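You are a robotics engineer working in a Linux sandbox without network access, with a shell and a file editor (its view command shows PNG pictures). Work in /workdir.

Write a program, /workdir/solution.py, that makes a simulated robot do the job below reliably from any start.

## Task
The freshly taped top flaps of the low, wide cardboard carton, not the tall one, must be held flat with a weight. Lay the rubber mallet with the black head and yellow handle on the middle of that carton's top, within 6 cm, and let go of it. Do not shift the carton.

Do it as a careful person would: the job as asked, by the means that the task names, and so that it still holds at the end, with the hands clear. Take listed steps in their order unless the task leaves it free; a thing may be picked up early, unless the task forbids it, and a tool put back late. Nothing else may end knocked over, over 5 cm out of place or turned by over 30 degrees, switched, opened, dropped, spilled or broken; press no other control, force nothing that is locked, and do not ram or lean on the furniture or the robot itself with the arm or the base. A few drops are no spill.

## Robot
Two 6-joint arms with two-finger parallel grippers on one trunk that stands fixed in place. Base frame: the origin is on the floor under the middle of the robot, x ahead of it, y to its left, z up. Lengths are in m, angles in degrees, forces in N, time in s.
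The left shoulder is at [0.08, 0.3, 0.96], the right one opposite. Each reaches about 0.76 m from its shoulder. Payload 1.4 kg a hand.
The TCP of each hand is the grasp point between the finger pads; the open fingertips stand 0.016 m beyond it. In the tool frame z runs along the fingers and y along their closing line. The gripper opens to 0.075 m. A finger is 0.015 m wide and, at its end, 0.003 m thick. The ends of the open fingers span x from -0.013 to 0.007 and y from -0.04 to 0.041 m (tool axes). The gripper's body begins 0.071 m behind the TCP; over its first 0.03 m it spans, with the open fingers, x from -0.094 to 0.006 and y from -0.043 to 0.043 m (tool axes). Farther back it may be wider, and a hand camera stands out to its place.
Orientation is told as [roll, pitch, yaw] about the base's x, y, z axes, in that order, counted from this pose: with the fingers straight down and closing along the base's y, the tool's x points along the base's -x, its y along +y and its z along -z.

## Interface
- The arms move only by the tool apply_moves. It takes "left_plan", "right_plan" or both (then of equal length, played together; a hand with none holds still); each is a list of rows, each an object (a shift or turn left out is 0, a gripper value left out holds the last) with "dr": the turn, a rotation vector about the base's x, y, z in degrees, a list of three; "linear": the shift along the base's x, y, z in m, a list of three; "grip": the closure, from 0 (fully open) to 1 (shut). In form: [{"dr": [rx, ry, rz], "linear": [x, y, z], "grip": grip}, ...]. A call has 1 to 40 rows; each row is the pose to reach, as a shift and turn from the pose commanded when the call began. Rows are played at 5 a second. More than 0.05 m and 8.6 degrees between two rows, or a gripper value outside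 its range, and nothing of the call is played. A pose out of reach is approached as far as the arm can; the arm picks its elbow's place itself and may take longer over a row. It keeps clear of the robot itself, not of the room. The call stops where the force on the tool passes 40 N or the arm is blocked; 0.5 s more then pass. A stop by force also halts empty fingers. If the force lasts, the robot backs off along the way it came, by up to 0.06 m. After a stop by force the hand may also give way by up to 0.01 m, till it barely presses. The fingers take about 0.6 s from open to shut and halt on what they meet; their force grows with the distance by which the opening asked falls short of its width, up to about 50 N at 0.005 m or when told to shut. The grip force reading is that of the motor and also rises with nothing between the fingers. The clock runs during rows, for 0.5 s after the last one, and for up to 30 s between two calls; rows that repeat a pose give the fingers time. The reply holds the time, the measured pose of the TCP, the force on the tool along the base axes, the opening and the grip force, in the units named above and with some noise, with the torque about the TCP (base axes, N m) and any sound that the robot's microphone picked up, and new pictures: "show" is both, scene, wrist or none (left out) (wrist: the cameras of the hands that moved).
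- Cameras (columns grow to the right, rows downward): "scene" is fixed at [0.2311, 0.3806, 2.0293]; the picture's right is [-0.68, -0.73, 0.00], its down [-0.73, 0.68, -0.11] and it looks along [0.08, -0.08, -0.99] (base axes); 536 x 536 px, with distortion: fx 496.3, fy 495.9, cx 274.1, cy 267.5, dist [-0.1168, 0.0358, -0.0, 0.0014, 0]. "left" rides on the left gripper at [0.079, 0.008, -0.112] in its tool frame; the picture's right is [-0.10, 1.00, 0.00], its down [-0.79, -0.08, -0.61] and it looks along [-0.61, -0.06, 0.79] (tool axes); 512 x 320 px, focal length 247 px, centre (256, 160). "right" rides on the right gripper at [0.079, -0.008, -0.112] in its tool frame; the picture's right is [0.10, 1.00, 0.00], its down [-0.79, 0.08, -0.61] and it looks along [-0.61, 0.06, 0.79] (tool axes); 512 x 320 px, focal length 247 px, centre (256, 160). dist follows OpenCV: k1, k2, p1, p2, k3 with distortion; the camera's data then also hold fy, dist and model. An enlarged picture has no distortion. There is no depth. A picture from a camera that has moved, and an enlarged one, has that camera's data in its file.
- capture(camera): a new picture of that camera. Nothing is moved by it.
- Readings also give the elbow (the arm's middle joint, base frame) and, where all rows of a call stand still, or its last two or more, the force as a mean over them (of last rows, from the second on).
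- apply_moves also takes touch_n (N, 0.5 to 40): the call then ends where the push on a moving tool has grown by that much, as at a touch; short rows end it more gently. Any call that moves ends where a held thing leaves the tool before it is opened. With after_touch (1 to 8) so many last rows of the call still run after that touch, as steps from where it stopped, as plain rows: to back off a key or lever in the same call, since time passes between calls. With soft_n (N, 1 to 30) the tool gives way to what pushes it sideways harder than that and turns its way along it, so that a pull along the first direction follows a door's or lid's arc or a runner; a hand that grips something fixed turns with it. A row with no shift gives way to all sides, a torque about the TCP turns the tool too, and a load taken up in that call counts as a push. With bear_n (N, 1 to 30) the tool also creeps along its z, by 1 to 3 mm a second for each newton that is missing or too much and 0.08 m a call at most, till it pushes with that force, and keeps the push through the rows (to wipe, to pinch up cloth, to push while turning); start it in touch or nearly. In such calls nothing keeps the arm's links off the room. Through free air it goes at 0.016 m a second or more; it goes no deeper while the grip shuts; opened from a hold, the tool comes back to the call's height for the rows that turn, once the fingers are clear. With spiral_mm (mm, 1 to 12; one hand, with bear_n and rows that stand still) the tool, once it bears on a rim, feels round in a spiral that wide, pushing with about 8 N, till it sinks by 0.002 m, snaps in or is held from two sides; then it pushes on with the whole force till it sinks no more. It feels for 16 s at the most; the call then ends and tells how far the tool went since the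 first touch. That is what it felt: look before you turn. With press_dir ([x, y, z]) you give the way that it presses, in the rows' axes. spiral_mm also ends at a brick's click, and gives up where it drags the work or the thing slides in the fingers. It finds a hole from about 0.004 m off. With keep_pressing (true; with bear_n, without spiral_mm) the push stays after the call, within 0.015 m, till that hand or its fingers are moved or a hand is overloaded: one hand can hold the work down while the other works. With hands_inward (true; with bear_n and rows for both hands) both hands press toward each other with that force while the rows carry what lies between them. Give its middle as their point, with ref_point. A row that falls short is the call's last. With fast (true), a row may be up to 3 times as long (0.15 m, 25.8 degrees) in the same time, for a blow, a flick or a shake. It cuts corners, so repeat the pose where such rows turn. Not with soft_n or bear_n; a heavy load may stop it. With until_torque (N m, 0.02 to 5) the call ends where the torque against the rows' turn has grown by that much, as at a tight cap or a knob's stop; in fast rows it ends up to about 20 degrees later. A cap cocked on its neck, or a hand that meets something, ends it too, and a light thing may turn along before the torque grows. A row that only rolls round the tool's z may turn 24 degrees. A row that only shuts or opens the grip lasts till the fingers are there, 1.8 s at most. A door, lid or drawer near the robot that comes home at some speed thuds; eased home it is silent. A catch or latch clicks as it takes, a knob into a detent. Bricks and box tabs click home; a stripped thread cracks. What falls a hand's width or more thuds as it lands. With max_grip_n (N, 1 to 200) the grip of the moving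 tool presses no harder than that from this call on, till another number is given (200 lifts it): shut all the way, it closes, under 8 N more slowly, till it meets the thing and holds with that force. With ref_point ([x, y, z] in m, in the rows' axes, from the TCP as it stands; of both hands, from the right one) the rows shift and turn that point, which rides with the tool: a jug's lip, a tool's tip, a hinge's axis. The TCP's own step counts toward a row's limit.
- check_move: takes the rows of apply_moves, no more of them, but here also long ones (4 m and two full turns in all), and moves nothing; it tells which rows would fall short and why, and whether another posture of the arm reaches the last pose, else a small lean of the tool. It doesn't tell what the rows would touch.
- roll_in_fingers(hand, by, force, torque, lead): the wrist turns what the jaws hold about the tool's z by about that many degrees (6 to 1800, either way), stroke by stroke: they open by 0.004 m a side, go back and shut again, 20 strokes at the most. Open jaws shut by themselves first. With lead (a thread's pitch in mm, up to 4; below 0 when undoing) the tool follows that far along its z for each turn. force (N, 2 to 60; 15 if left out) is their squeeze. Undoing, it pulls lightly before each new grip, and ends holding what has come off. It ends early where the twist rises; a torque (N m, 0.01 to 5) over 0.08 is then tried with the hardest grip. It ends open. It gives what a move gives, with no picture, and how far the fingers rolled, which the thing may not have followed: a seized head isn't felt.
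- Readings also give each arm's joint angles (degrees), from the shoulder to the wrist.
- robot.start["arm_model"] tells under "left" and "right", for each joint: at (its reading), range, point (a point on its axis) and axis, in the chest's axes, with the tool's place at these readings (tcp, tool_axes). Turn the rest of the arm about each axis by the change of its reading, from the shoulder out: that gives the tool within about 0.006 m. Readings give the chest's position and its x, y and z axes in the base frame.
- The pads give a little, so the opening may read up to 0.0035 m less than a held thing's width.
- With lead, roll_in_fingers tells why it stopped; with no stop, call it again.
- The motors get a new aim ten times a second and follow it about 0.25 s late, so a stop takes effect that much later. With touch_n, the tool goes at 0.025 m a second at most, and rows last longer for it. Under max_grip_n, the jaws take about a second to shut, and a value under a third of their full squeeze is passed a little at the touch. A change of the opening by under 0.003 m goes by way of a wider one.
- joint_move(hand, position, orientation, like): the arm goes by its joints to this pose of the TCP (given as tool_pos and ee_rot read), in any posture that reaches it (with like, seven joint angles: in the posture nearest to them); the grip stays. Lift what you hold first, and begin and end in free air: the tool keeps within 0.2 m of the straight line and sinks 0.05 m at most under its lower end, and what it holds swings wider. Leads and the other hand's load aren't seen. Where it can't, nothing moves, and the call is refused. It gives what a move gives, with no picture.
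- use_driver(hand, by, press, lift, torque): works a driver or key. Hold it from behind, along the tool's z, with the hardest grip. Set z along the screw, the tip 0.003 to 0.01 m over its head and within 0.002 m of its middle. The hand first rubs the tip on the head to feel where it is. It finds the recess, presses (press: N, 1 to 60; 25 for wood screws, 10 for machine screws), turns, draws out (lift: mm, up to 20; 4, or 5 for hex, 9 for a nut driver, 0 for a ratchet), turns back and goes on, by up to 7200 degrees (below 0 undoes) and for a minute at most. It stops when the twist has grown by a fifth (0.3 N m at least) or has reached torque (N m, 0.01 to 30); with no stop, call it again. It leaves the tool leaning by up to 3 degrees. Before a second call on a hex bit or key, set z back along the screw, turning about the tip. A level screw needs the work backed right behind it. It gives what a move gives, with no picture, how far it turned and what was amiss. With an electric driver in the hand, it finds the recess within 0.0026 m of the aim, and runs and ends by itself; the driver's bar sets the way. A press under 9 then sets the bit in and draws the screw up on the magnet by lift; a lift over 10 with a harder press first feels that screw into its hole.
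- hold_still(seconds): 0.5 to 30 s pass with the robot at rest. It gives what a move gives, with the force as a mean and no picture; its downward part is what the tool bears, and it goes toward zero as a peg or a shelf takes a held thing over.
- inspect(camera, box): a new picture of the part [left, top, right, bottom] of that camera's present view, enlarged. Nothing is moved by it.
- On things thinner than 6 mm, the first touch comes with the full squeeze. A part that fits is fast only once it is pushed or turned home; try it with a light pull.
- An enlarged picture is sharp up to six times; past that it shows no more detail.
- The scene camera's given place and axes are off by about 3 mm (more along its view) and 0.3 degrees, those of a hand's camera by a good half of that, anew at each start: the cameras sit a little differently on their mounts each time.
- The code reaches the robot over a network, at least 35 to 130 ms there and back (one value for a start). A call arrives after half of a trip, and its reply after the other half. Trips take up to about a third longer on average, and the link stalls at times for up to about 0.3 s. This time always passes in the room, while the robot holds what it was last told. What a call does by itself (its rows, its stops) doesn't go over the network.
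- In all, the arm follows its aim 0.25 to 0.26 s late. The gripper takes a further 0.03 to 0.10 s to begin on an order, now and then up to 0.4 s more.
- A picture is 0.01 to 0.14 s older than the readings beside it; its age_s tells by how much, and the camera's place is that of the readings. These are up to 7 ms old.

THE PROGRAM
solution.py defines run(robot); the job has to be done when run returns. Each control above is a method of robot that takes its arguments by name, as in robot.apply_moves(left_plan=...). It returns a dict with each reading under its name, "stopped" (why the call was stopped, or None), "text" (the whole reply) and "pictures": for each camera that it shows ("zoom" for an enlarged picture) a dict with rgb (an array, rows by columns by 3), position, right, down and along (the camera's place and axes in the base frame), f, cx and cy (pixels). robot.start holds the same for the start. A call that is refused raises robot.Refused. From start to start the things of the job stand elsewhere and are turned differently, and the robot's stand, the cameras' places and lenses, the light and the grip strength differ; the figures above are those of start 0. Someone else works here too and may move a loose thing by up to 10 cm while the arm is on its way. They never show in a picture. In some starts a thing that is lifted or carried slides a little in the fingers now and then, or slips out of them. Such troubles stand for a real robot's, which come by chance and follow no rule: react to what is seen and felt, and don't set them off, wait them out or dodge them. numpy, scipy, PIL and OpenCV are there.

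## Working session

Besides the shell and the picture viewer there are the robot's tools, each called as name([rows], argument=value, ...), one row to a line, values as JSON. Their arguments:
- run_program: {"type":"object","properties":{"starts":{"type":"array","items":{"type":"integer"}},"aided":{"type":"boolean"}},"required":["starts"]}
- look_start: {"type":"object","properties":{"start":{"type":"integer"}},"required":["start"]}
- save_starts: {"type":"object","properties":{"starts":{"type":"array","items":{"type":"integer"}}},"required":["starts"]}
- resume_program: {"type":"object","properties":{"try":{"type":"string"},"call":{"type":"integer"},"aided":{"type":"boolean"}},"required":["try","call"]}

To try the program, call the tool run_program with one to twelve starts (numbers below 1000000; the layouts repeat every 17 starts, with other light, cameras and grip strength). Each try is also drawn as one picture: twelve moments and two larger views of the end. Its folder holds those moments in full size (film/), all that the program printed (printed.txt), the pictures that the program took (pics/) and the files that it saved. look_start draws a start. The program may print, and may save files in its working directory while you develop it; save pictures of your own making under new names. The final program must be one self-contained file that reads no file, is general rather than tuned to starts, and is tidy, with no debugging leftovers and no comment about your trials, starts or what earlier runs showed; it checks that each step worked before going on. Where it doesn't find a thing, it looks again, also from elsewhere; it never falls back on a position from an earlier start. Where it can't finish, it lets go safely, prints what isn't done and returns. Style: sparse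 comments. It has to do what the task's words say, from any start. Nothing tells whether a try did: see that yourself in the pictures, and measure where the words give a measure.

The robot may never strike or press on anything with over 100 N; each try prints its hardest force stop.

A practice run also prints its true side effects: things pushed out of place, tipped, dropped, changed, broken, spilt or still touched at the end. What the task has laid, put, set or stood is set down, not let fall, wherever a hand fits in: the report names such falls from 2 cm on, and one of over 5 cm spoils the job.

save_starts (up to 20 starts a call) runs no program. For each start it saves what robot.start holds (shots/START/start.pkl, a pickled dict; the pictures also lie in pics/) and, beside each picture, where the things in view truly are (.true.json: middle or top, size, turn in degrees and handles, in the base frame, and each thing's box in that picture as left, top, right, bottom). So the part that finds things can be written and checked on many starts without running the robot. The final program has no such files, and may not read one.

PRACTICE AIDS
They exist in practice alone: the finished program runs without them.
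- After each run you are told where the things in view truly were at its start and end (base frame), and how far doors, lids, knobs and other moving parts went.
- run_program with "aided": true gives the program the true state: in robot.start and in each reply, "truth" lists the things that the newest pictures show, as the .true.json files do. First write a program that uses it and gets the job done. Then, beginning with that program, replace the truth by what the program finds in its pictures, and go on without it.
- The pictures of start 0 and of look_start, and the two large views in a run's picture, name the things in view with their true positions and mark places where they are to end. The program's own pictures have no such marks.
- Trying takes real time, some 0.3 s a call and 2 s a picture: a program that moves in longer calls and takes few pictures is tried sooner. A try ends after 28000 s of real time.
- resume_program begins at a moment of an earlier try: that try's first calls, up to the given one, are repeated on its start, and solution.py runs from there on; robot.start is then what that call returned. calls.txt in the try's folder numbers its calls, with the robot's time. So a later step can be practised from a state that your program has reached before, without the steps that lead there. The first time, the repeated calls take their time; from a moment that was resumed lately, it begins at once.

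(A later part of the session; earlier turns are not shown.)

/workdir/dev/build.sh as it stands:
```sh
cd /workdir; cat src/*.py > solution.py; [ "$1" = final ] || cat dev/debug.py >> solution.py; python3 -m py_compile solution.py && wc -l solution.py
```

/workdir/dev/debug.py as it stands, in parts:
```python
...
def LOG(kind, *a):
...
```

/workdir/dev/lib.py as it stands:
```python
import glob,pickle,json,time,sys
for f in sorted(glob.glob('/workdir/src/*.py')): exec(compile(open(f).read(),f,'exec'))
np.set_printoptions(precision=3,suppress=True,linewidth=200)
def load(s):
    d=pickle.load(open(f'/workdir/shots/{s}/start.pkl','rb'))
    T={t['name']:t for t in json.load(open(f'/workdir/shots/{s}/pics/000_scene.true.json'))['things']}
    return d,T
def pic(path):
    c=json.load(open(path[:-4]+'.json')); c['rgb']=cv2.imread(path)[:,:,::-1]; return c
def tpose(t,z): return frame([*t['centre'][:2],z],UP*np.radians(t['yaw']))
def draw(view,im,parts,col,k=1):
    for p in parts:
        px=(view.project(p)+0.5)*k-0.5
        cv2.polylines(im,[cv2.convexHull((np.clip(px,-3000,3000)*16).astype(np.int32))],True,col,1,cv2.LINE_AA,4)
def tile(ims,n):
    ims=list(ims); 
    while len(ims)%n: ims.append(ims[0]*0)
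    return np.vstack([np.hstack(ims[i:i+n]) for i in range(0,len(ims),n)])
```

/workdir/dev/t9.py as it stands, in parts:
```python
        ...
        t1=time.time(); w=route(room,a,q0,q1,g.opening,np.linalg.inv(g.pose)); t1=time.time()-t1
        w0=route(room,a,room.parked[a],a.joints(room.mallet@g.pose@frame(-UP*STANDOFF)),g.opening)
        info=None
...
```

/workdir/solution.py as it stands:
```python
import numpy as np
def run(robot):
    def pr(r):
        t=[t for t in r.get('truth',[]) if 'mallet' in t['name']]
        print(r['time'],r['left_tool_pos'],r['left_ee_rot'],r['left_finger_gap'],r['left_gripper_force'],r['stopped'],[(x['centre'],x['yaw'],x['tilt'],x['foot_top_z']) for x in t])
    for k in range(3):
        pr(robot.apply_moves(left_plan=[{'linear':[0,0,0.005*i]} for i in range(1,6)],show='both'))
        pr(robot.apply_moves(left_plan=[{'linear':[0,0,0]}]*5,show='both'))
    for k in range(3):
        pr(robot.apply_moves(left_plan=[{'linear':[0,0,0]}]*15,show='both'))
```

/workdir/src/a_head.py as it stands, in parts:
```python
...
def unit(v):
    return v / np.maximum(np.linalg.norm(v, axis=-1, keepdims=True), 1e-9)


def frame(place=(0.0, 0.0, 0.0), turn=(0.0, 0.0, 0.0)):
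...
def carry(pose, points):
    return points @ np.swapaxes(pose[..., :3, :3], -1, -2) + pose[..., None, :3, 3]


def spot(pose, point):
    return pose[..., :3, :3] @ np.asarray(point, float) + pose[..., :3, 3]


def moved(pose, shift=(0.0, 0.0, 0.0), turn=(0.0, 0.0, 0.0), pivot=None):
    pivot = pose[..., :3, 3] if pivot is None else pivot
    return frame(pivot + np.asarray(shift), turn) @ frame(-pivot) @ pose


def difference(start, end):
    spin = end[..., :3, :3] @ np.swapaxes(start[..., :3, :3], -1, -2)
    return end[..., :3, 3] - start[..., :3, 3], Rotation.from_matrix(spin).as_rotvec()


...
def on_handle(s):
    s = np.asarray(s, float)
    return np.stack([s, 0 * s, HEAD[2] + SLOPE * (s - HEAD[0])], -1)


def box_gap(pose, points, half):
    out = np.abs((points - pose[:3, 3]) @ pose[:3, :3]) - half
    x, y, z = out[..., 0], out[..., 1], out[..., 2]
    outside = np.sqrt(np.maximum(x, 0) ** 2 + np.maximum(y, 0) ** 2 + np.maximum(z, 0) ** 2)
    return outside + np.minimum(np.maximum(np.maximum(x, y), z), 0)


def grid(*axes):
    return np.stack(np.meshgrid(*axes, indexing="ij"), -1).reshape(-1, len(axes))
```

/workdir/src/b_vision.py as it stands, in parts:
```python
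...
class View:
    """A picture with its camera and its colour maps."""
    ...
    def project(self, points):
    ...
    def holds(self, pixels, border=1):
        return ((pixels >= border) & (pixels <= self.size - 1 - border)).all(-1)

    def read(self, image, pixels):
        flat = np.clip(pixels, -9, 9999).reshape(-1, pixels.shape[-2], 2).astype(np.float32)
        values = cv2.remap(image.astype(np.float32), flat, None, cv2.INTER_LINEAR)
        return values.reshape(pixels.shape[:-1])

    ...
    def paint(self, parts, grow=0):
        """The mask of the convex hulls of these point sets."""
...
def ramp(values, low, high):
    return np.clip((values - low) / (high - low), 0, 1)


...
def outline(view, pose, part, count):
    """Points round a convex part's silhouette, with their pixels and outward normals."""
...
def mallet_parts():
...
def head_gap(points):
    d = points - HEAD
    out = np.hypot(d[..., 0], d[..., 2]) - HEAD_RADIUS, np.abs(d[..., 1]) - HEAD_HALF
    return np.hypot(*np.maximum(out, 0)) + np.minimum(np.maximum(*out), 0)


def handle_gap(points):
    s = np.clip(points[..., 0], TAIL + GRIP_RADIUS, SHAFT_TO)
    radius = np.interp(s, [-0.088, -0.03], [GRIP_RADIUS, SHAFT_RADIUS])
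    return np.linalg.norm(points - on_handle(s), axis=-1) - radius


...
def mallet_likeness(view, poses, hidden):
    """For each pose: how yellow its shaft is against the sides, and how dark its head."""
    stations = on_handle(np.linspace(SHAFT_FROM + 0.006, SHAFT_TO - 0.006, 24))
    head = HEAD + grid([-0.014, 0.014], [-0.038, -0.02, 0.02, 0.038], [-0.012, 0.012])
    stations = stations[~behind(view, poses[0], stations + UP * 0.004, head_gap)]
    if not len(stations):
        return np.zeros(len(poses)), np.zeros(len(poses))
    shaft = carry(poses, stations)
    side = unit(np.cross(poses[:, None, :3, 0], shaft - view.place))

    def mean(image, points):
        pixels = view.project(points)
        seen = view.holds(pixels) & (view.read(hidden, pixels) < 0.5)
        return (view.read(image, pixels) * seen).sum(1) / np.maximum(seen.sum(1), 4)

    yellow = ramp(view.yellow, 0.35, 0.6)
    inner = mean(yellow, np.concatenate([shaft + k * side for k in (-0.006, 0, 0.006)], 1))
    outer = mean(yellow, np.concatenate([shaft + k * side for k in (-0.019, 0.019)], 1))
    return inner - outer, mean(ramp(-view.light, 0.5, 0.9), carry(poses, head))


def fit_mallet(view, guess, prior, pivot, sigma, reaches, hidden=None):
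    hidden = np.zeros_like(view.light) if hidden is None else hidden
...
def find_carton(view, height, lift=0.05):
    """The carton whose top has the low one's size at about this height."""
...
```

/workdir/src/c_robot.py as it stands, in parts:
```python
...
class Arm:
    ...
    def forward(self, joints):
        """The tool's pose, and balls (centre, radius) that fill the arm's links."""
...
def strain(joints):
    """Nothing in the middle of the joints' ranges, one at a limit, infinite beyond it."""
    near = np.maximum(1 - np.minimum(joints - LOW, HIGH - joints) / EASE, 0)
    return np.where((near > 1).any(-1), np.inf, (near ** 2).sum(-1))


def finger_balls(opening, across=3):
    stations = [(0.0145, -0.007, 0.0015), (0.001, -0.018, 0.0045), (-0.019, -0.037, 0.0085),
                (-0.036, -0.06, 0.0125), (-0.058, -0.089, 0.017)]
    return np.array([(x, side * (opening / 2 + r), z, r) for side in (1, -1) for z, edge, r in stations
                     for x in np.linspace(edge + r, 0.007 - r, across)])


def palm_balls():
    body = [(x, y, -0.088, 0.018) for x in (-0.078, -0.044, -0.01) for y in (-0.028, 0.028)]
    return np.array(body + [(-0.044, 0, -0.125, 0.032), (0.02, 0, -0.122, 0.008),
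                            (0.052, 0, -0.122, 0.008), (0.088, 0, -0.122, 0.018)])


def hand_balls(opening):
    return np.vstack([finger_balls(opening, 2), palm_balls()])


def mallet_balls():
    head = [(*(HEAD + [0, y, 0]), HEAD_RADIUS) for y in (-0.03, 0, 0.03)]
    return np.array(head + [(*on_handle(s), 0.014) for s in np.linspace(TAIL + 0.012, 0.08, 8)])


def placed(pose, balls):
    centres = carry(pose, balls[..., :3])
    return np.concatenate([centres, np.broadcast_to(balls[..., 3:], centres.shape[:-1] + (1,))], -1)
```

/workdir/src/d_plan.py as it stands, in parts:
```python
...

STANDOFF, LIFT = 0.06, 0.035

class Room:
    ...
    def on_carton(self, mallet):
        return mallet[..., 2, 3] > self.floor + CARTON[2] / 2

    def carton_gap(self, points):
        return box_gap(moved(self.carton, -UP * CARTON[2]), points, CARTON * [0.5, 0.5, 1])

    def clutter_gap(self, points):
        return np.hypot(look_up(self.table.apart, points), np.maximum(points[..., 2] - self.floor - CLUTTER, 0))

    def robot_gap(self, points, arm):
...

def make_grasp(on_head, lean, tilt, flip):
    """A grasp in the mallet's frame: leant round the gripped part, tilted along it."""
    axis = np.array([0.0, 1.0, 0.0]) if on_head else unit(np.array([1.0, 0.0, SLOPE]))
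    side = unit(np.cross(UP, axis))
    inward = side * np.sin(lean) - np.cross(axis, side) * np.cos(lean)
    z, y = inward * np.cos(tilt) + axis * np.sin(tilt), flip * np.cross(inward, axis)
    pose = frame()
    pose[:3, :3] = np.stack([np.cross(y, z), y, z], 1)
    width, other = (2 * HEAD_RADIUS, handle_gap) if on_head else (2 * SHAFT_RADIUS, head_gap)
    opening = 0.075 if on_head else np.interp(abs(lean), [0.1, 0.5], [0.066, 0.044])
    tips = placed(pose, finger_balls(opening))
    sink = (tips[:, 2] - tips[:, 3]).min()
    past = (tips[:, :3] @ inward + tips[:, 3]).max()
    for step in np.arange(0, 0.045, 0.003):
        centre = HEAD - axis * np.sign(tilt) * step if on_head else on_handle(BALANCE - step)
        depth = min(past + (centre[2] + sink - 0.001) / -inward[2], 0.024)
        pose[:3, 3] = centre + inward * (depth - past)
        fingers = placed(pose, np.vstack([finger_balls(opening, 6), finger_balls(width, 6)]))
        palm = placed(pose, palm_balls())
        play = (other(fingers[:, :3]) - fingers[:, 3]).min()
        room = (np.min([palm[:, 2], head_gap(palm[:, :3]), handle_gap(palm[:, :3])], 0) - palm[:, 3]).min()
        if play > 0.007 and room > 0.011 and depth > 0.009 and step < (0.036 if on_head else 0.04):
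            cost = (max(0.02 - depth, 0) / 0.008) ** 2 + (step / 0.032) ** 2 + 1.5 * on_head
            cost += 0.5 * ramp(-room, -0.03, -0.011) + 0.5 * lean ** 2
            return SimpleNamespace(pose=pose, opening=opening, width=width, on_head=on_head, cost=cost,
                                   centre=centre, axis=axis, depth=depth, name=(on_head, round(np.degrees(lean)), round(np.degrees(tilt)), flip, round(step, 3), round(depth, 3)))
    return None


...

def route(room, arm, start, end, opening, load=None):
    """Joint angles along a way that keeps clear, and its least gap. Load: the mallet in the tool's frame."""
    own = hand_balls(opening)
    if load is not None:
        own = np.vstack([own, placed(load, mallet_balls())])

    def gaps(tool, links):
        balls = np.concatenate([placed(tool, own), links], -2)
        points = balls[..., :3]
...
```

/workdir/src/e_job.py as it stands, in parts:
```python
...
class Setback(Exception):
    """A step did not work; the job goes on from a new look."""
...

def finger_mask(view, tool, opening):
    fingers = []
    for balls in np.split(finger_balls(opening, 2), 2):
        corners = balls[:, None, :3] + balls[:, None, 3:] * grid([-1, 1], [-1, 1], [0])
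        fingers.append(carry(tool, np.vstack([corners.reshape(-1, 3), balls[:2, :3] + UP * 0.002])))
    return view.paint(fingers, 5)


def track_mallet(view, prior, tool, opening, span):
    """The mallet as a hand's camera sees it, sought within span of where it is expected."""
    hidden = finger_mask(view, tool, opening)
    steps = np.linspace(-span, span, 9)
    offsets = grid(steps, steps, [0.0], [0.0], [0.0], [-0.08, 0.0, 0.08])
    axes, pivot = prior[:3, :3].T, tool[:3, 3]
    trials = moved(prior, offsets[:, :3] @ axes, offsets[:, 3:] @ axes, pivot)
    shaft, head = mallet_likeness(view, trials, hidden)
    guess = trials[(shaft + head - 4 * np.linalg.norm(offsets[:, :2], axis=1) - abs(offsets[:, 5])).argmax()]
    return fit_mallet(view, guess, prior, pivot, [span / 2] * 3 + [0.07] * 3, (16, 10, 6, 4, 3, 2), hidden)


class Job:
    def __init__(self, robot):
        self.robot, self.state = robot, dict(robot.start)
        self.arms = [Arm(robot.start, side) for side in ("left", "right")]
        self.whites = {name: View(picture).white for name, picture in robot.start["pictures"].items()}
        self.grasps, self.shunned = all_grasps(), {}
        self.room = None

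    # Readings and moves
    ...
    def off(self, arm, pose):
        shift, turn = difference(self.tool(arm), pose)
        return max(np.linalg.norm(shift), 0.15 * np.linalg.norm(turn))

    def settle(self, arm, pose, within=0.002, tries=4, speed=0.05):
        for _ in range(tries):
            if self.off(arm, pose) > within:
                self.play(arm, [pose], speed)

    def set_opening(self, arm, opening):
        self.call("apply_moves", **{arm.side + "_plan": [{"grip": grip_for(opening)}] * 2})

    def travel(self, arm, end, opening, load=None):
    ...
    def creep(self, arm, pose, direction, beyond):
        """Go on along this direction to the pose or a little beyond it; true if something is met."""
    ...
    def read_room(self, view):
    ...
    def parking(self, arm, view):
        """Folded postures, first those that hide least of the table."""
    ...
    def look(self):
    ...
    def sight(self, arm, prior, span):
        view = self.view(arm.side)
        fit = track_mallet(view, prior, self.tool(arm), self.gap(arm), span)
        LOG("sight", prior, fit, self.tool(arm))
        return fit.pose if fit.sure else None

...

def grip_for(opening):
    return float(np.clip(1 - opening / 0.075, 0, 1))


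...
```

```bash
cd /workdir && python3 - <<'E'
p='src/d_plan.py'; s=open(p).read()
a=s.index("def make_grasp"); b=s.index("def route")
new='''def make_grasp(lean, tilt, flip):
    """A grasp of the shaft in the mallet's frame: leant round the shaft and tilted along it."""
    axis, side = unit(np.array([1.0, 0.0, SLOPE])), np.array([0.0, 1.0, 0.0])
    inward = side * np.sin(lean) - np.cross(axis, side) * np.cos(lean)
    z, y = inward * np.cos(tilt) + axis * np.sin(tilt), flip * np.cross(inward, axis)
    pose = frame()
    pose[:3, :3] = np.stack([np.cross(y, z), y, z], 1)
    opening = np.interp(abs(lean), [0.1, 0.45, 0.8], [0.066, 0.048, 0.04])
    past = (carry(pose, finger_balls(opening)[:, :3]) @ inward).max() + 0.0015

    def depth(width, centre):
        tips = placed(pose @ frame(), finger_balls(width))
        sink = (tips[:, 2] - tips[:, 3]).min() - pose[2, 3]
        return min(past + (centre[2] + sink - 0.001) / -inward[2], 0.024)

    for step in np.arange(0, 0.035, 0.003):
        centre = on_handle(BALANCE - step)
        first, last = depth(opening, centre), depth(NARROW, centre)
        pose[:3, 3] = centre + inward * (last - past)
        fingers = placed(pose, np.vstack([finger_balls(opening, 6), finger_balls(NARROW, 6)]))
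        palm = placed(pose, palm_balls())
        play = (head_gap(fingers[:, :3]) - fingers[:, 3]).min()
        room = (np.min([palm[:, 2], head_gap(palm[:, :3]), handle_gap(palm[:, :3])], 0) - palm[:, 3]).min()
        if play > 0.008 and room > 0.011 and first > 0.004:
            cost = (step / 0.025) ** 2 + 2 * lean ** 2 + 0.5 * ramp(-room, -0.03, -0.011)
            return SimpleNamespace(pose=pose, opening=opening, lean=lean, cost=cost,
                                   early=frame(inward * (first - last)) @ pose, name=(round(np.degrees(lean)), round(np.degrees(tilt)), flip, round(step, 3), round(first, 3), round(last, 3)))
    return None


def all_grasps():
    found = [make_grasp(sign * lean, tilt, flip) for flip in (1, -1) for sign in (1, -1)
             for lean in np.radians([0, 12, 24, 34, 44, 54]) if lean or sign > 0
             for tilt in np.radians([-45, -37, -28, -15, 0, 15, 28, 37, 45])]
    return [grasp for grasp in found if grasp]


def lookout(tool):
    """Where the hand waits, back from this pose and above all that lies there."""
    rise = np.maximum(CLUTTER + STANDOFF * tool[..., 2, 2], 0)
    return frame(rise[..., None] * UP) @ tool @ frame(-UP * STANDOFF)


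def visit_cost(room, arm, grasp, mallets):
    """How awkward it is to take up or lay down the mallet at each of these poses."""
    tool = mallets @ grasp.pose
    joints = arm.joints(np.stack([tool, lookout(tool), frame(UP * LIFT) @ tool]))
    cost = strain(joints).max(0) + 9 * ramp(np.ptp(joints, axis=0).max(-1), 0.9, 1.1)
    able = np.isfinite(cost)
    if able.any():
        tool, links = arm.forward(joints[:2, able])
        hand = placed(tool, hand_balls(grasp.opening))
        balls = np.concatenate([hand, links], -2)
        may_touch = 0.04 * (np.arange(balls.shape[-2]) < len(finger_balls(0, 2)))
        gap = room.carton_gap(balls[..., :3]) + room.on_carton(mallets[able])[:, None] * may_touch
        gap = (np.minimum(gap, room.clutter_gap(balls[..., :3])) - balls[..., 3]).min((0, 2))
        gap = np.minimum(gap, (room.robot_gap(hand[..., :3], arm) - hand[..., 3]).min((0, 2)) - 0.01)
        cost[able] += np.where(gap > 0.006, 3 * ramp(-gap, -0.035, -0.006) ** 2, np.inf)
    return cost


def edge_margin(surface, half, mallets, feet):
    return -box_gap(surface, carry(mallets, np.array(feet)), [*half, 9]).max(-1)


def carton_spots(room, arm, grasp):
    """Poses for laying the mallet on the carton, and their costs.

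    Both its middle and its point of balance should be near the carton's middle. Where the
    reach is short, the head comes down a little rolled, on one rim.
    """
    middle = room.carton[:3, 3]
    turns, along, nearer = grid(np.radians(np.arange(0, 360, 4)), [0, 0.015, 0.03], [0, 0.012, 0.024, 0.034]).T
    toward = unit((arm.base - middle) * [1, 1, 0])
    spots = frame(middle + nearer[:, None] * toward, turns[:, None] * UP) @ frame(along[:, None] * [-1, 0, 0])
    centre, balance = (np.linalg.norm(spot(spots, [s, 0, 0]) - middle, axis=-1) for s in (0, BALANCE))
    costs = (np.maximum(centre - 0.025, 0) / 0.008) ** 2 + 2 * ramp(balance, 0.05, 0.08)
    rim = np.array([HEAD[0], -0.046 * np.sign(grasp.lean), 0])
    found = []
    for roll in np.radians([0, 10, 20] if abs(grasp.lean) > 0.5 else [0]):
        edge = edge_margin(room.carton, CARTON[:2] / 2, spots, [HEAD, rim if roll else HEAD])
        rolled = moved(frame(), turn=unit(rim - [TAIL, 0, 0]) * roll * np.sign(grasp.lean), pivot=rim)
        keep = (edge > 0.022) & (centre < 0.04)
        found.append((spots[keep] @ rolled, (costs + 2 * ramp(-edge, -0.045, -0.022) + 8 * roll)[keep]))
    spots, costs = (np.concatenate(x) for x in zip(*found))
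    return spots, costs + visit_cost(room, arm, grasp, spots)


def table_spots(room):
    steps = np.arange(-0.24, 0.241, 0.03)
    places = carry(room.table.pose, grid(steps, steps, [room.floor - room.table.pose[2, 3]]))
    spots = frame(places[:, None], np.radians(np.arange(0, 360, 12))[:, None] * UP).reshape(-1, 4, 4)
    balls = placed(spots, mallet_balls())
    gap = (np.minimum(room.carton_gap(balls[..., :3]), room.clutter_gap(balls[..., :3])) - balls[..., 3]).min(1)
    edge = edge_margin(room.table.pose, [TABLE / 2] * 2, spots,
                       [[HEAD[0], 0.02, 0], [HEAD[0], -0.02, 0], [-0.09, 0, 0]])
    keep = (gap > 0.025) & (edge > 0.035)
    return spots[keep], ramp(-gap[keep], -0.05, -0.025) + ramp(-edge[keep], -0.07, -0.035)


def choose(room, arms, grasps, shunned):
    """The next transfer: to the carton, or first to a spot from which a better grasp is had."""
    pairs = [(arm, grasp) for arm in arms for grasp in grasps]
    own = np.array([grasp.cost + shunned.get((arm, id(grasp)), 0) for arm, grasp in pairs])
    take = np.array([visit_cost(room, *pair, room.mallet[None])[0] for pair in pairs])
    finals = [carton_spots(room, *pair) for pair in pairs]
    lay = np.array([costs.min() for _, costs in finals])
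    best = (own + take + lay).argmin()
    cost, goal = (own + take + lay)[best], finals[best][0][finals[best][1].argmin()]
    if cost > (own + take).min() + (own + lay).min() + DETOUR:
        spots, cramped = table_spots(room)

        def via(costs):
            order = np.argsort(costs)[:50]
            return order, np.array([costs[k] + visit_cost(room, *pairs[k], spots) for k in order])

        (order, first), (_, second) = via(own + take), via(own + lay)
        total = first + second.min(0) + cramped + DETOUR
        if total.min(initial=np.inf) < cost:
            k, j = np.unravel_index(total.argmin(), total.shape)
            best, cost, goal = order[k], total[k, j], spots[j]
    if not np.isfinite(cost):
        return None
    return SimpleNamespace(arm=pairs[best][0], grasp=pairs[best][1], goal=goal, cost=cost)


'''
s=s[:a]+new+s[b:]
s=s.replace("STANDOFF, LIFT = 0.06, 0.035","STANDOFF, LIFT, NARROW, DETOUR = 0.08, 0.035, 0.031, 2.5")
open(p,'w').write(s)
p='dev/t9.py'; s=open(p).read()
s=s.replace("room.mallet@g.pose@frame(-UP*STANDOFF)","lookout(room.mallet@g.pose)").replace("g.name,","[float(x) for x in g.name],'roll',round(np.degrees(np.arccos(min(1,p.goal[2,2])))),")
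open(p,'w').write(s)
E
python3 dev/t9.py
```

```text
91 2.4788076877593994
17 left [0.0, 28.0, -1.0, 0.006, 0.024, 0.024] roll 0 cost 0.4 g 0.1 q0 [-16.  60.  88.  31.   5.  -7.] q1 [36. 65. 63. 61. -0.  0.] to [-0.022 -0.016] 2.4 0.7 [ 1.    5.52 -0.06] True
1 left [54.0, 0.0, 1.0, 0.0, 0.011, 0.017] roll 0 cost 3.7 g 1.8 q0 [ -31.   73.  134.  -24.   15. -106.] q1 [-16.  30.  22.  44.  -7. -90.] to [-0.     0.031] 2.0 0.3 [ 1.01  9.83 -0.05] True
2 left [0.0, -28.0, 1.0, 0.003, 0.024, 0.024] roll 0 cost 0.4 g 0.0 q0 [ -4.  78. 111.  34.   7. -16.] q1 [33. 63. 57. 71.  3. -6.] to [0.023 0.019] 2.7 0.9 [ 1.01  6.39 -0.1 ] True
3 left [-54.0, -28.0, 1.0, 0.018, 0.01, 0.016] roll 20 cost 7.5 g 2.6 q0 [-52.  30.  49.  28.  43.  38.] q1 [-15.  23.  21.  20. -16.  93.] to [-0.016 -0.026] 1.5 0.3 [ 1.01 20.   -0.05] True
4 left [-34.0, -15.0, 1.0, 0.003, 0.014, 0.018] roll 0 cost 1.3 g 0.8 q0 [-54.  47.  67.  54.  32.  12.] q1 [-10.  40.  27.  68.   2.  72.] to [-0.005 -0.027] 2.1 0.3 [ 1.01  5.23 -0.07] True
5 left [34.0, -15.0, 1.0, 0.003, 0.014, 0.018] roll 0 cost 1.5 g 0.8 q0 [-43.  47.  69.  47. -29. -23.] q1 [-21.  38.  23.  70.   0. -75.] to [0.009 0.027] 2.4 0.3 [ 1.01  9.7  -0.03] True
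6 right [34.0, -28.0, 1.0, 0.015, 0.012, 0.017] roll 0 cost 1.7 g 1.3 q0 [ -3.  27.  34.  42.   1. -60.] q1 [ 33.  46.  38.  58.  -9. -48.] to [0.011 0.028] 2.8 0.3 [ 1.01  5.91 -0.07] True
7 right [54.0, 28.0, -1.0, 0.021, 0.01, 0.016] roll 0 cost 2.9 g 2.5 q0 [  8.  57. 110. -23.   2.  67.] q1 [27. 35. 34. 31.  0. 68.] to [-0.026  0.014] 2.6 0.6 [ 1.01  5.84 -0.08] True
8 left [24.0, 28.0, -1.0, 0.012, 0.015, 0.019] roll 0 cost 1.1 g 0.6 q0 [-49.  50.  74.  35.  25.   5.] q1 [-15.  40.  25.  69. -16.  61.] to [-0.007  0.029] 2.8 0.3 [ 1.01  3.19 -0.06] True
9 left [34.0, -28.0, 1.0, 0.015, 0.012, 0.017] roll 0 cost 1.8 g 1.3 q0 [-44.  31.  41.  49. -28. -21.] q1 [-19.  42.  32.  61.   9. -70.] to [0.01  0.025] 2.5 0.4 [ 1.01  7.94 -0.05] True
10 left [0.0, -28.0, 1.0, 0.003, 0.024, 0.024] roll 0 cost 0.4 g 0.0 q0 [-10.  67.  96.  37.   7. -15.] q1 [ 35.  70.  68.  74. -16.  40.] to [ 0.03  -0.004] 2.7 0.3 [ 1.01  7.35 -0.12] True
11 left [-54.0, -28.0, 1.0, 0.018, 0.01, 0.016] roll 10 cost 6.6 g 2.6 q0 [-53.  37.  64.  26.  46.  31.] q1 [-20.  28.  24.  30.  13.  76.] to [-0.027 -0.004] 1.7 0.4 [ 1.01 10.   -0.04] True
12 right [54.0, 28.0, -1.0, 0.021, 0.01, 0.016] roll 0 cost 3.0 g 2.5 q0 [  9.  64. 122. -29.   1.  67.] q1 [ 36.  34.  30.  36. -25.  83.] to [-0.02   0.022] 2.8 0.6 [ 1.01 10.6  -0.06] True
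13 left [-34.0, -37.0, 1.0, 0.024, 0.012, 0.016] roll 0 cost 2.4 g 2.1 q0 [-51.  26.  34.  42.  24.  25.] q1 [-15.  40.  30.  54.  -4.  55.] to [ 0.015 -0.026] 2.4 0.4 [ 1.01  4.81 -0.1 ] True
14 right [-44.0, 28.0, -1.0, 0.018, 0.012, 0.016] roll 0 cost 2.1 g 1.7 q0 [ 56.  65. 112. -10.  -8. -55.] q1 [ 11.  42.  37.  49.  30. -86.] to [ 0.005 -0.03 ] 2.1 0.4 [ 1.01  8.43 -0.03] True
15 right [-12.0, 28.0, -1.0, 0.009, 0.018, 0.021] roll 0 cost 9.4 g 0.2 q0 [ 30.  30.  33.  67. -27.  30.] q1 [ 17.  37.  47.  69.  32. -90.] to ('table', array([ 0.572, -0.166]), 108) 2.0 0.4 [ 0.87  8.45 -0.15] True
15 left [-54.0, -28.0, 1.0, 0.018, 0.01, 0.016] roll 10 cost 6.7 g 2.6 q0 [-50.  28.  49.  19.  30.  53.] q1 [-14.  27.  23.  30.  -7.  85.] to [-0.023  0.007] 1.7 0.3 [ 1.01 10.   -0.11] True
16 left [-44.0, -28.0, 1.0, 0.015, 0.012, 0.016] roll 20 cost 7.1 g 1.9 q0 [-59.  23.  27.  68.  46.   1.] q1 [-21.  27.  20.  33.  -3.  85.] to [-0.023 -0.007] 2.2 0.5 [ 1.01 20.   -0.05] True
```

```bash
cd /workdir && python3 - <<'E'
p='src/e_job.py'; s=open(p).read()
a=s.index("def finger_mask"); b=s.index("class Job")
s=s[:a]+'''def finger_mask(view, tool, opening):
    fingers = []
    for balls in np.split(finger_balls(opening, 2), 2):
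        corners = balls[:, None, :3] + balls[:, None, 3:] * grid([-1, 1], [-1, 1], [0])
        fingers.append(carry(tool, corners.reshape(-1, 3)))
    return view.paint(fingers, 4)


def track_mallet(view, prior, tool, opening, span):
    """The mallet as a hand's camera sees it, sought within span of where it is expected."""
    hidden = finger_mask(view, tool, opening)
    steps = np.linspace(-span, span, 9)
    offsets = grid(steps, steps, steps[2:7:2] * 0.7, [0.0], [0.0], [-0.08, 0.0, 0.08])
    offsets = offsets[np.argsort(np.abs(offsets).sum(1))]
    axes, pivot = prior[:3, :3].T, tool[:3, 3]
    trials = moved(prior, offsets[:, :3] @ axes, offsets[:, 3:] @ axes, pivot)
    shaft, head = mallet_likeness(view, trials, hidden)
    rim, _, normals = outline(view, prior, mallet_parts()[0], 40)
    inner, outer = (view.project(carry(trials, rim) + k * normals @ view.axes[:2]) for k in (-0.005, 0.005))
    contrast = ramp(view.read(view.light, outer) - view.read(view.light, inner), 0.1, 0.6)
    contrast = (contrast * view.holds(inner) * view.holds(outer) * (view.read(hidden, inner) < 0.5)).mean(1)
    scores = shaft + head + 1.5 * contrast - 4 * np.linalg.norm(offsets[:, :3], axis=1) - abs(offsets[:, 5])
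    return fit_mallet(view, trials[scores.argmax()], prior, pivot, [span / 2] * 3 + [0.07] * 3,
                      (16, 10, 6, 4, 3, 2), hidden)


'''+s[b:]
a=s.index("    # Steps"); b=s.index("def grip_for")
s=s[:a]+'''    def watch_carton(self):
        """True if the carton now stands elsewhere."""
        carton = find_carton(self.view("scene"), self.room.carton[2, 3], 1e-3)
        if carton is None:
            return False
        shift, turn = difference(self.room.carton, carton.pose)
        if np.linalg.norm(shift) < 0.015 and abs(np.sin(turn[2])) < 0.08:
            return False
        self.room.carton = carton.pose
        return True

    # Steps

    def take(self, arm, grasp):
        """Grip the shaft, guided by the hand's camera, and lift the mallet a little."""
        expected = self.room.mallet
        self.travel(arm, arm.joints(lookout(expected @ grasp.pose)), grasp.opening)
        mallet = self.sight(arm, expected, 0.032)
        if mallet is None:
            raise Setback("the mallet is not where it was")
        apart = np.linalg.norm((spot(mallet, HEAD) - spot(expected, HEAD))[:2])
        if self.watch_carton() or apart > 0.03:
            raise Setback("something has been moved")
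        self.near = True
        for standoff, span in ((0.05, 0.016), (0.022, 0.01)):
            self.settle(arm, mallet @ grasp.early @ frame(-UP * standoff), 0.003, 3)
            mallet = self.sight(arm, mallet, span)
            if mallet is None:
                raise Setback("the mallet was lost from sight")
        aim = mallet @ grasp.early
        self.creep(arm, aim, aim[:3, 2], 0.001)
        seen = self.sight(arm, mallet, 0.008)
        mallet = mallet if seen is None else seen
        shift = difference(self.tool(arm), mallet @ grasp.early)[0] @ aim[:3, :3]
        if abs(shift[1]) > grasp.opening / 2 - SHAFT_RADIUS + 0.003 or shift[2] > 0.012:
            raise Setback("the shaft is not between the fingers")
        if abs(grasp.lean) > 0.3:
            self.set_opening(arm, NARROW)
            self.creep(arm, mallet @ grasp.pose, aim[:3, 2], 0.001)
            self.sight(arm, mallet, 0.008)
        self.set_opening(arm, 0.0)
        self.check_grip(arm)
        self.held = grasp
        self.sight(arm, mallet, 0.008)
        self.settle(arm, moved(self.tool(arm), UP * LIFT), 0.012, 2)
        self.check_grip(arm)
        self.near = False

    def check_grip(self, arm):
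        if not 0.017 < self.gap(arm) < 0.036:
            raise Setback("the fingers do not hold the shaft")

    def feel_hold(self, arm):
        """The grasp as the mallet now lies in the fingers."""
        tool = self.tool(arm)
        mallet = self.sight(arm, tool @ np.linalg.inv(self.held.pose), 0.02)
        if mallet is not None:
            self.held = SimpleNamespace(**{**vars(self.held), "pose": np.linalg.inv(mallet) @ tool})

    def lay(self, arm, grasp, goal):
        """Carry the mallet over its goal, lower it till it rests, and let go."""
        for _ in range(4):
            self.feel_hold(arm)
            if self.room.on_carton(goal):
                spots, costs = carton_spots(self.room, arm, self.held)
                costs = costs + 2 * np.linalg.norm(difference(goal, spots)[1], axis=1)
                goal = spots[costs.argmin()] if np.isfinite(costs.min()) else goal
            above = moved(goal @ self.held.pose, UP * LIFT)
            if self.off(arm, above) < 0.03:
                break
            self.travel(arm, arm.joints(above), 2 * SHAFT_RADIUS, np.linalg.inv(self.held.pose))
            self.check_grip(arm)
            self.watch_carton()
        self.settle(arm, above, 0.004, 3)
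        self.check_grip(arm)
        self.near = True
        self.view("scene")
        self.creep(arm, goal @ self.held.pose, -UP, 0.02)
        self.view("scene")
        self.room.mallet = self.tool(arm) @ np.linalg.inv(self.held.pose)
        self.release(arm, grasp)

    def release(self, arm, grasp):
        self.set_opening(arm, grasp.opening)
        self.view("scene")
        self.held = None
        self.settle(arm, self.tool(arm) @ frame(-UP * 0.06), 0.025, 2)
        self.near = False

    def finish(self):
        view = View(self.robot.start["pictures"]["scene"])
        self.room = self.read_room(view)
        self.parkings = {arm: self.parking(arm, view) for arm in self.arms}
        for _ in range(5):
            self.look()
            miss = np.linalg.norm(difference(self.room.mallet, self.room.carton)[0])
            LOG("room", self.room, miss)
            if miss < 0.048:
                return
            plan = choose(self.room, self.arms, self.grasps, self.shunned)
            LOG("plan", plan)
            try:
                self.take(plan.arm, plan.grasp)
                self.lay(plan.arm, plan.grasp, plan.goal)
            except Setback as setback:
                print("Trying again:", setback)
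                if self.near or self.held:
                    self.release(plan.arm, plan.grasp)


'''+s[b:]
s=s.replace("        self.room = None\n","        self.room = self.held = self.near = None\n")
open(p,'w').write(s)
p='src/b_vision.py'; s=open(p).read()
s=s.replace('''    if not len(stations):
        return np.zeros(len(poses)), np.zeros(len(poses))
    shaft = carry(poses, stations)
    side = unit(np.cross(poses[:, None, :3, 0], shaft - view.place))

    def mean(image, points):
        pixels = view.project(points)
        seen = view.holds(pixels) & (view.read(hidden, pixels) < 0.5)
        return (view.read(image, pixels) * seen).sum(1) / np.maximum(seen.sum(1), 4)

    yellow = ramp(view.yellow, 0.35, 0.6)
    inner = mean(yellow, np.concatenate([shaft + k * side for k in (-0.006, 0, 0.006)], 1))
    outer = mean(yellow, np.concatenate([shaft + k * side for k in (-0.019, 0.019)], 1))
    return inner - outer, mean(ramp(-view.light, 0.5, 0.9), carry(poses, head))
''','''    shaft = carry(poses, stations)
    side = unit(np.cross(poses[:, None, :3, 0], shaft - view.place))

    def mean(image, points, unseen):
        if not points.size:
            return np.full(len(poses), unseen)
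        pixels = view.project(points)
        seen = view.holds(pixels) & (view.read(hidden, pixels) < 0.5)
        return ((view.read(image, pixels) * seen).sum(1) + 2 * unseen) / (seen.sum(1) + 2)

    yellow = ramp(view.yellow, 0.33, 0.55)
    inner = mean(yellow, np.concatenate([shaft + k * side for k in (-0.006, 0, 0.006)], 1), 0.65)
    outer = mean(yellow, np.concatenate([shaft + k * side for k in (-0.019, 0.019)], 1), 0.0)
    return inner - outer, mean(ramp(-view.light, 0.5, 0.9), carry(poses, head), 0.75)
''')
open(p,'w').write(s)
E
sh dev/build.sh
```

```text
1064 solution.py
```

run_program(starts=[4,3,7], aided=true)

```text
start 4: the program ran to its end; ended at 67 s after 51 calls; force stops 0; side effects: none; picture: runs/009_start4/film.png
truly, at the start (base frame, m): rubber mallet middle [0.45, -0.069, 0.819], turned 125.0 degrees; carton middle [0.675, 0.191, 0.859], turned 52.0 degrees; tape measure middle [0.652, -0.228, 0.823], turned -135.0 degrees
truly, at the end (base frame, m): rubber mallet middle [0.666, 0.164, 0.956], turned 104.0 degrees; carton middle [0.675, 0.191, 0.859], turned 52.0 degrees; tape measure middle [0.652, -0.228, 0.823], turned -135.0 degrees

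       T rub [0.665, 0.157, 0.982] yaw 104.0 tilt 6 z [0.945, 1.019]
 32 capture scene
 33 capture left
   SIGHT True ag 0.70 [0.96 0.97] shift [-0.  1. -0.] turn [ 0.4  0.4 -0.4] spread [ 0.  0.  0.  6. 11.  3.]
 34 t49 l n3 [6 6 0] [ 3 -3  0] -> [656 232 963] [ 34  -8 -85] F [14 -3 -1] gap 0.022 
       T rub [0.671, 0.161, 0.96] yaw 103.0 tilt 5 z [0.924, 0.995]
 35 t50 l n3 [-1  1 18] [ 1 -2  1] -> [655 236 975] [ 35  -7 -85] F [-1  0 -7] gap 0.022 
       T rub [0.672, 0.165, 0.971] yaw 104.0 tilt 3 z [0.935, 1.007]
 36 t51 l n1 [-1 -2  7] [ 0 -1  0] -> [655 234 981] [ 36  -7 -85] F [ 0  2 -7] gap 0.022 
       T rub [0.672, 0.165, 0.976] yaw 104.0 tilt 3 z [0.941, 1.012]
 37 capture scene
 38 t52 l n2 [-1  0 -6] [0 0 0] -> [654 234 981] [ 36  -8 -85] F [11 -1 -1] gap 0.022 
       T rub [0.671, 0.166, 0.977] yaw 104.0 tilt 2 z [0.943, 1.011]
 39 t53 l n2 [ 0 -1 -6] [0 0 0] -> [654 234 977] [ 36  -8 -85] F [ 0  1 -6] gap 0.022 
       T rub [0.671, 0.165, 0.973] yaw 104.0 tilt 3 z [0.939, 1.008]
 40 t54 l n2 [ 0  0 -6] [0 0 0] -> [655 234 969] [ 36  -8 -85] F [11 -1 -3] gap 0.022 
       T rub [0.671, 0.165, 0.965] yaw 104.0 tilt 3 z [0.93, 0.999]
 41 t55 l n2 [ 0  0 -6] [0 0 0] -> [654 234 963] [ 36  -8 -85] F [ 7 -2 -4] gap 0.022 
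       T rub [0.671, 0.165, 0.959] yaw 104.0 tilt 3 z [0.925, 0.994]
 42 t56 l n2 [ 1  0 -6] [0 0 0] -> [656 233 960] [ 36  -8 -85] F [10 -3 -3] gap 0.022 
       T rub [0.672, 0.163, 0.957] yaw 104.0 tilt 2 z [0.925, 0.989]
 43 t57 l n2 [-1  1 -6] [0 1 0] -> [656 234 959] [ 37  -8 -85] F [17 -3 -1] gap 0.022 
       T rub [0.672, 0.163, 0.956] yaw 104.0 tilt 2 z [0.926, 0.987]
 44 t58 l n2 [-1  0 -6] [1 1 0] -> [654 233 958] [ 37  -8 -85] F [ 0  1 -5] gap 0.022 
       T rub [0.671, 0.164, 0.957] yaw 104.0 tilt 2 z [0.926, 0.987]
 45 t59 l n2 [ 0  1 -6] [0 1 0] -> [652 234 959] [ 36  -8 -85] F [-8  2 -7] gap 0.022 
       T rub [0.669, 0.164, 0.957] yaw 104.0 tilt 2 z [0.925, 0.99]
 46 capture scene
 47 t60 l n2 [0 0 0] [0 0 0] -> [657 235 969] [ 38  -8 -85] F [-1  1 -2] gap 0.0451 
       T rub [0.669, 0.164, 0.957] yaw 104.0 tilt 2 z [0.925, 0.988]
 48 capture scene
 49 t62 l n8 [-37   3  47] [0 0 0] -> [ 631  240 1026] [ 41  -8 -85] F [ 3 -1  1] gap 0.0449 
       T rub [0.666, 0.164, 0.956] yaw 104.0 tilt 0 z [0.927, 0.985]
 50 t67 l n19 [-297  109    5] [-52  -2  72] -> [ 332  348 1039] [  2 -40   8] F [2 0 3] gap 0.0449 
 51 capture scene
ROOM carton [0.676 0.188 0.922] 52 mallet [0.668 0.162 0.922] 104 miss 0.028

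start 3: the program crashed; ended at 96 s after 56 calls; force stops 0; side effects: mallet on the floor; mallet is still touched; mallet was dropped, not set down; picture: runs/009_start3/film.png
truly, at the start (base frame, m): rubber mallet middle [0.559, -0.123, 0.819], turned 124.0 degrees; carton middle [0.803, 0.066, 0.859], turned -128.0 degrees; tape measure middle [0.741, -0.246, 0.823], turned -135.0 degrees
truly, at the end (base frame, m): rubber mallet middle [0.204, 0.033, 0.112], turned -152.0 degrees; carton middle [0.803, 0.066, 0.859], turned -128.0 degrees
2 [ 0 -1 -6] [0 0 0] -> [779 124 980] [  72    2 -109] F [ 9 -3 -6] gap 0.0203 
       T rub [0.767, 0.051, 0.977] yaw 87.0 tilt 17 z [0.933, 1.022]
 39 t56 l n2 [ 2 -1 -6] [0 0 0] -> [780 123 980] [  72    2 -109] F [ 6 -2 -5] gap 0.0203 
       T rub [0.767, 0.05, 0.978] yaw 86.0 tilt 17 z [0.934, 1.022]
 40 t57 l n2 [ 1  0 -6] [0 0 0] -> [781 123 980] [  72    2 -109] F [-10   4  -4] gap 0.0203 
       T rub [0.768, 0.05, 0.98] yaw 86.0 tilt 18 z [0.936, 1.024]
 41 capture scene
 42 t58 l n2 [0 0 0] [0 0 0] -> [782 123 986] [  74    2 -109] F [ 4 -2 -4] gap 0.0407 
       T rub [0.782, 0.057, 0.996] yaw 93.0 tilt 17 z [0.918, 1.073]
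 43 capture scene
       T rub [0.783, 0.058, 0.997] yaw 94.0 tilt 18 z [0.918, 1.076]
 44 t61 l n8 [-55  18  17] [0 0 0] -> [ 729  138 1001] [  74    3 -110] F [ 3 -1 -6] gap 0.0399 
       T rub [0.707, 0.091, 1.035] yaw 73.0 tilt 37 z [0.915, 1.155]
 45 t67 l n25 [-395  210   30] [-80  34  75] -> [ 339  348 1101] [ 11 -39   8] F [ 5 -1  4] gap 0.0396 
       T rub [0.204, 0.033, 0.112] yaw -152.0 tilt 61 z [-0.031, 0.254]
 46 t69 l n3 [ -6   0 -71] [-8 -2 -4] -> [ 328  351 1030] [  0 -39  11] F [ 4 -2  3] gap 0.0396 
 47 capture scene
 48 t74 l n6 [   0 -123    1] [  0  -1 -26] -> [ 328  228 1030] [  0 -40 -15] F [2 1 3] gap 0.0396 
 49 t76 r n6 [ -46 -111    1] [  0   0 -25] -> [ 289 -458 1032] [  0 -40 -35] F [1 0 2] gap 0.0748 
 50 capture scene
 51 t82 l n11 [-40 231   0] [ 0  0 50] -> [ 287  457 1029] [  0 -40  34] F [ 0 -1  0] gap 0.0396 
 52 t85 r n11 [ 40 231  -1] [ 0  0 50] -> [ 328 -229 1031] [  0 -40  15] F [ 0 -2  0] gap 0.0748 
 53 capture scene
 54 t91 l n7 [-109   94    2] [ 0  0 30] -> [ 179  551 1032] [  0 -40  65] F [ 1 -2 -1] gap 0.0396 
 55 t96 r n17 [-150 -322    0] [  0   0 -80] -> [ 178 -548 1030] [  0 -40 -65] F [1 0 1] gap 0.0748 
 56 capture scene
Traceback (most recent call last):
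  File "solution.py", line 1064, in run
    _run(_Spy(robot))
    ~~~~^^^^^^^^^^^^^
  File "solution.py", line 1017, in run
    Job(robot).finish()
    ~~~~~~~~~~~~~~~~~^^
  File "solution.py", line 996, in finish
    self.look()
    ~~~~~~~~~^^
  File "solution.py", line 894, in look
    raise Stuck("the mallet or the low carton was not found")
<run_path>.Stuck: the mallet or the low carton was not found

start 7: the program ran to its end; ended at 100 s after 43 calls; force stops 0; side effects: none; picture: runs/009_start7/film.png
truly, at the start (base frame, m): rubber mallet middle [0.523, -0.141, 0.819], turned -45.0 degrees; carton middle [0.631, 0.062, 0.859], turned -43.0 degrees; tape measure middle [0.742, -0.318, 0.823], turned -135.0 degrees
truly, at the end (base frame, m): rubber mallet middle [0.523, -0.141, 0.819], turned -45.0 degrees; carton middle [0.631, 0.062, 0.859], turned -43.0 degrees; tape measure middle [0.742, -0.318, 0.823], turned -135.0 degrees
ng again: the mallet was lost from sight
 22 t46 r n2 [0 0 0] [0 0 0] -> [ 516 -190  867] [ 63 -19 -71] F [-2 -1  1] gap 0.0399 
 23 capture scene
 24 t48 r n8 [-53  -9  26] [0 0 0] -> [ 467 -198  893] [ 64 -19 -72] F [ 4  1 -4] gap 0.0399 
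 25 t53 r n17 [-180 -261  138] [-48  33   2] -> [ 284 -460 1028] [  0 -40 -36] F [ 1  0 -4] gap 0.0399 
 26 capture scene
ROOM carton [0.631 0.062 0.927] 137 mallet [ 0.523 -0.14   0.79 ] -45 miss 0.267
PLAN ('right', [54.0, 28.0, -1.0, 0.021, 0.01, 0.016], 2.9, array([0.618, 0.089, 0.927]), -64)
 27 t62 r n17 [ 211  267 -143] [ 45 -29  -2] -> [ 498 -196  893] [ 59 -20 -69] F [2 0 1] gap 0.0399 
 28 capture right
   SIGHT True ag 0.80 [0.78 0.73] shift [ 4.  5. 25.] turn [ 4.6 -2.9 -2.2] spread [ 4.  7.  3. 34. 19. 32.]
 29 capture scene
 30 t65 r n5 [ 24   6 -30] [ 2 -5 -2] -> [ 517 -188  860] [ 64 -19 -72] F [-2 -2  4] gap 0.0399 
 31 t66 r n1 [ 5 -2  3] [ 0 -1  0] -> [ 522 -189  863] [ 65 -20 -73] F [-3 -1  3] gap 0.0399 
 32 capture right
   SIGHT False ag 0.68 [0.93 0.68] shift [-1. -4. -0.] turn [-1.  -0.7 -0.6] spread [ 4.  4.  2. 20. 24. 27.]
Trying again: the mallet was lost from sight
 33 t67 r n2 [0 0 0] [0 0 0] -> [ 522 -189  863] [ 65 -20 -73] F [-2 -1  3] gap 0.0399 
 34 capture scene
 35 t69 r n8 [-54  -8  24] [0 0 0] -> [ 471 -196  881] [ 64 -20 -73] F [ 6  0 -3] gap 0.0399 
 36 t73 r n17 [-184 -263  150] [-47  34   2] -> [ 288 -459 1032] [  1 -40 -35] F [ 0  1 -2] gap 0.0399 
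 37 capture scene
ROOM carton [0.631 0.062 0.927] 137 mallet [ 0.523 -0.14   0.79 ] -45 miss 0.267
PLAN ('right', [54.0, 28.0, -1.0, 0.021, 0.01, 0.016], 2.9, array([0.618, 0.089, 0.927]), -64)
 38 t84 r n17 [ 207  265 -146] [ 46 -28  -3] -> [ 497 -196  893] [ 59 -20 -70] F [ 1 -1  3] gap 0.0399 
 39 capture right
   SIGHT False ag 0.75 [0.79 0.67] shift [ 1.  2. 27.] turn [ 3.9 -1.9 -1.8] spread [ 3.  7.  3. 34. 20. 32.]
Trying again: the mallet is not where it was
 40 t89 r n17 [-209 -263  138] [-45  29   2] -> [ 286 -458 1022] [  0 -39 -35] F [ 0  3 -3] gap 0.0399 
 41 capture scene
ROOM carton [0.631 0.062 0.927] 137 mallet [ 0.523 -0.14   0.79 ] -45 miss 0.267
PLAN ('right', [54.0, 28.0, -1.0, 0.021, 0.01, 0.016], 2.9, array([0.618, 0.089, 0.927]), -64)
 42 t100 r n17 [ 210  264 -137] [ 45 -29  -2] -> [ 496 -197  894] [ 59 -20 -70] F [ 0 -1  3] gap 0.0399 
 43 capture right
   SIGHT False ag 0.74 [0.75 0.7 ] shift [-1.  2. 28.] turn [ 4.  -1.4 -1.5] spread [ 3.  7.  3. 33. 19. 31.]
Trying again: the mallet is not where it was
```

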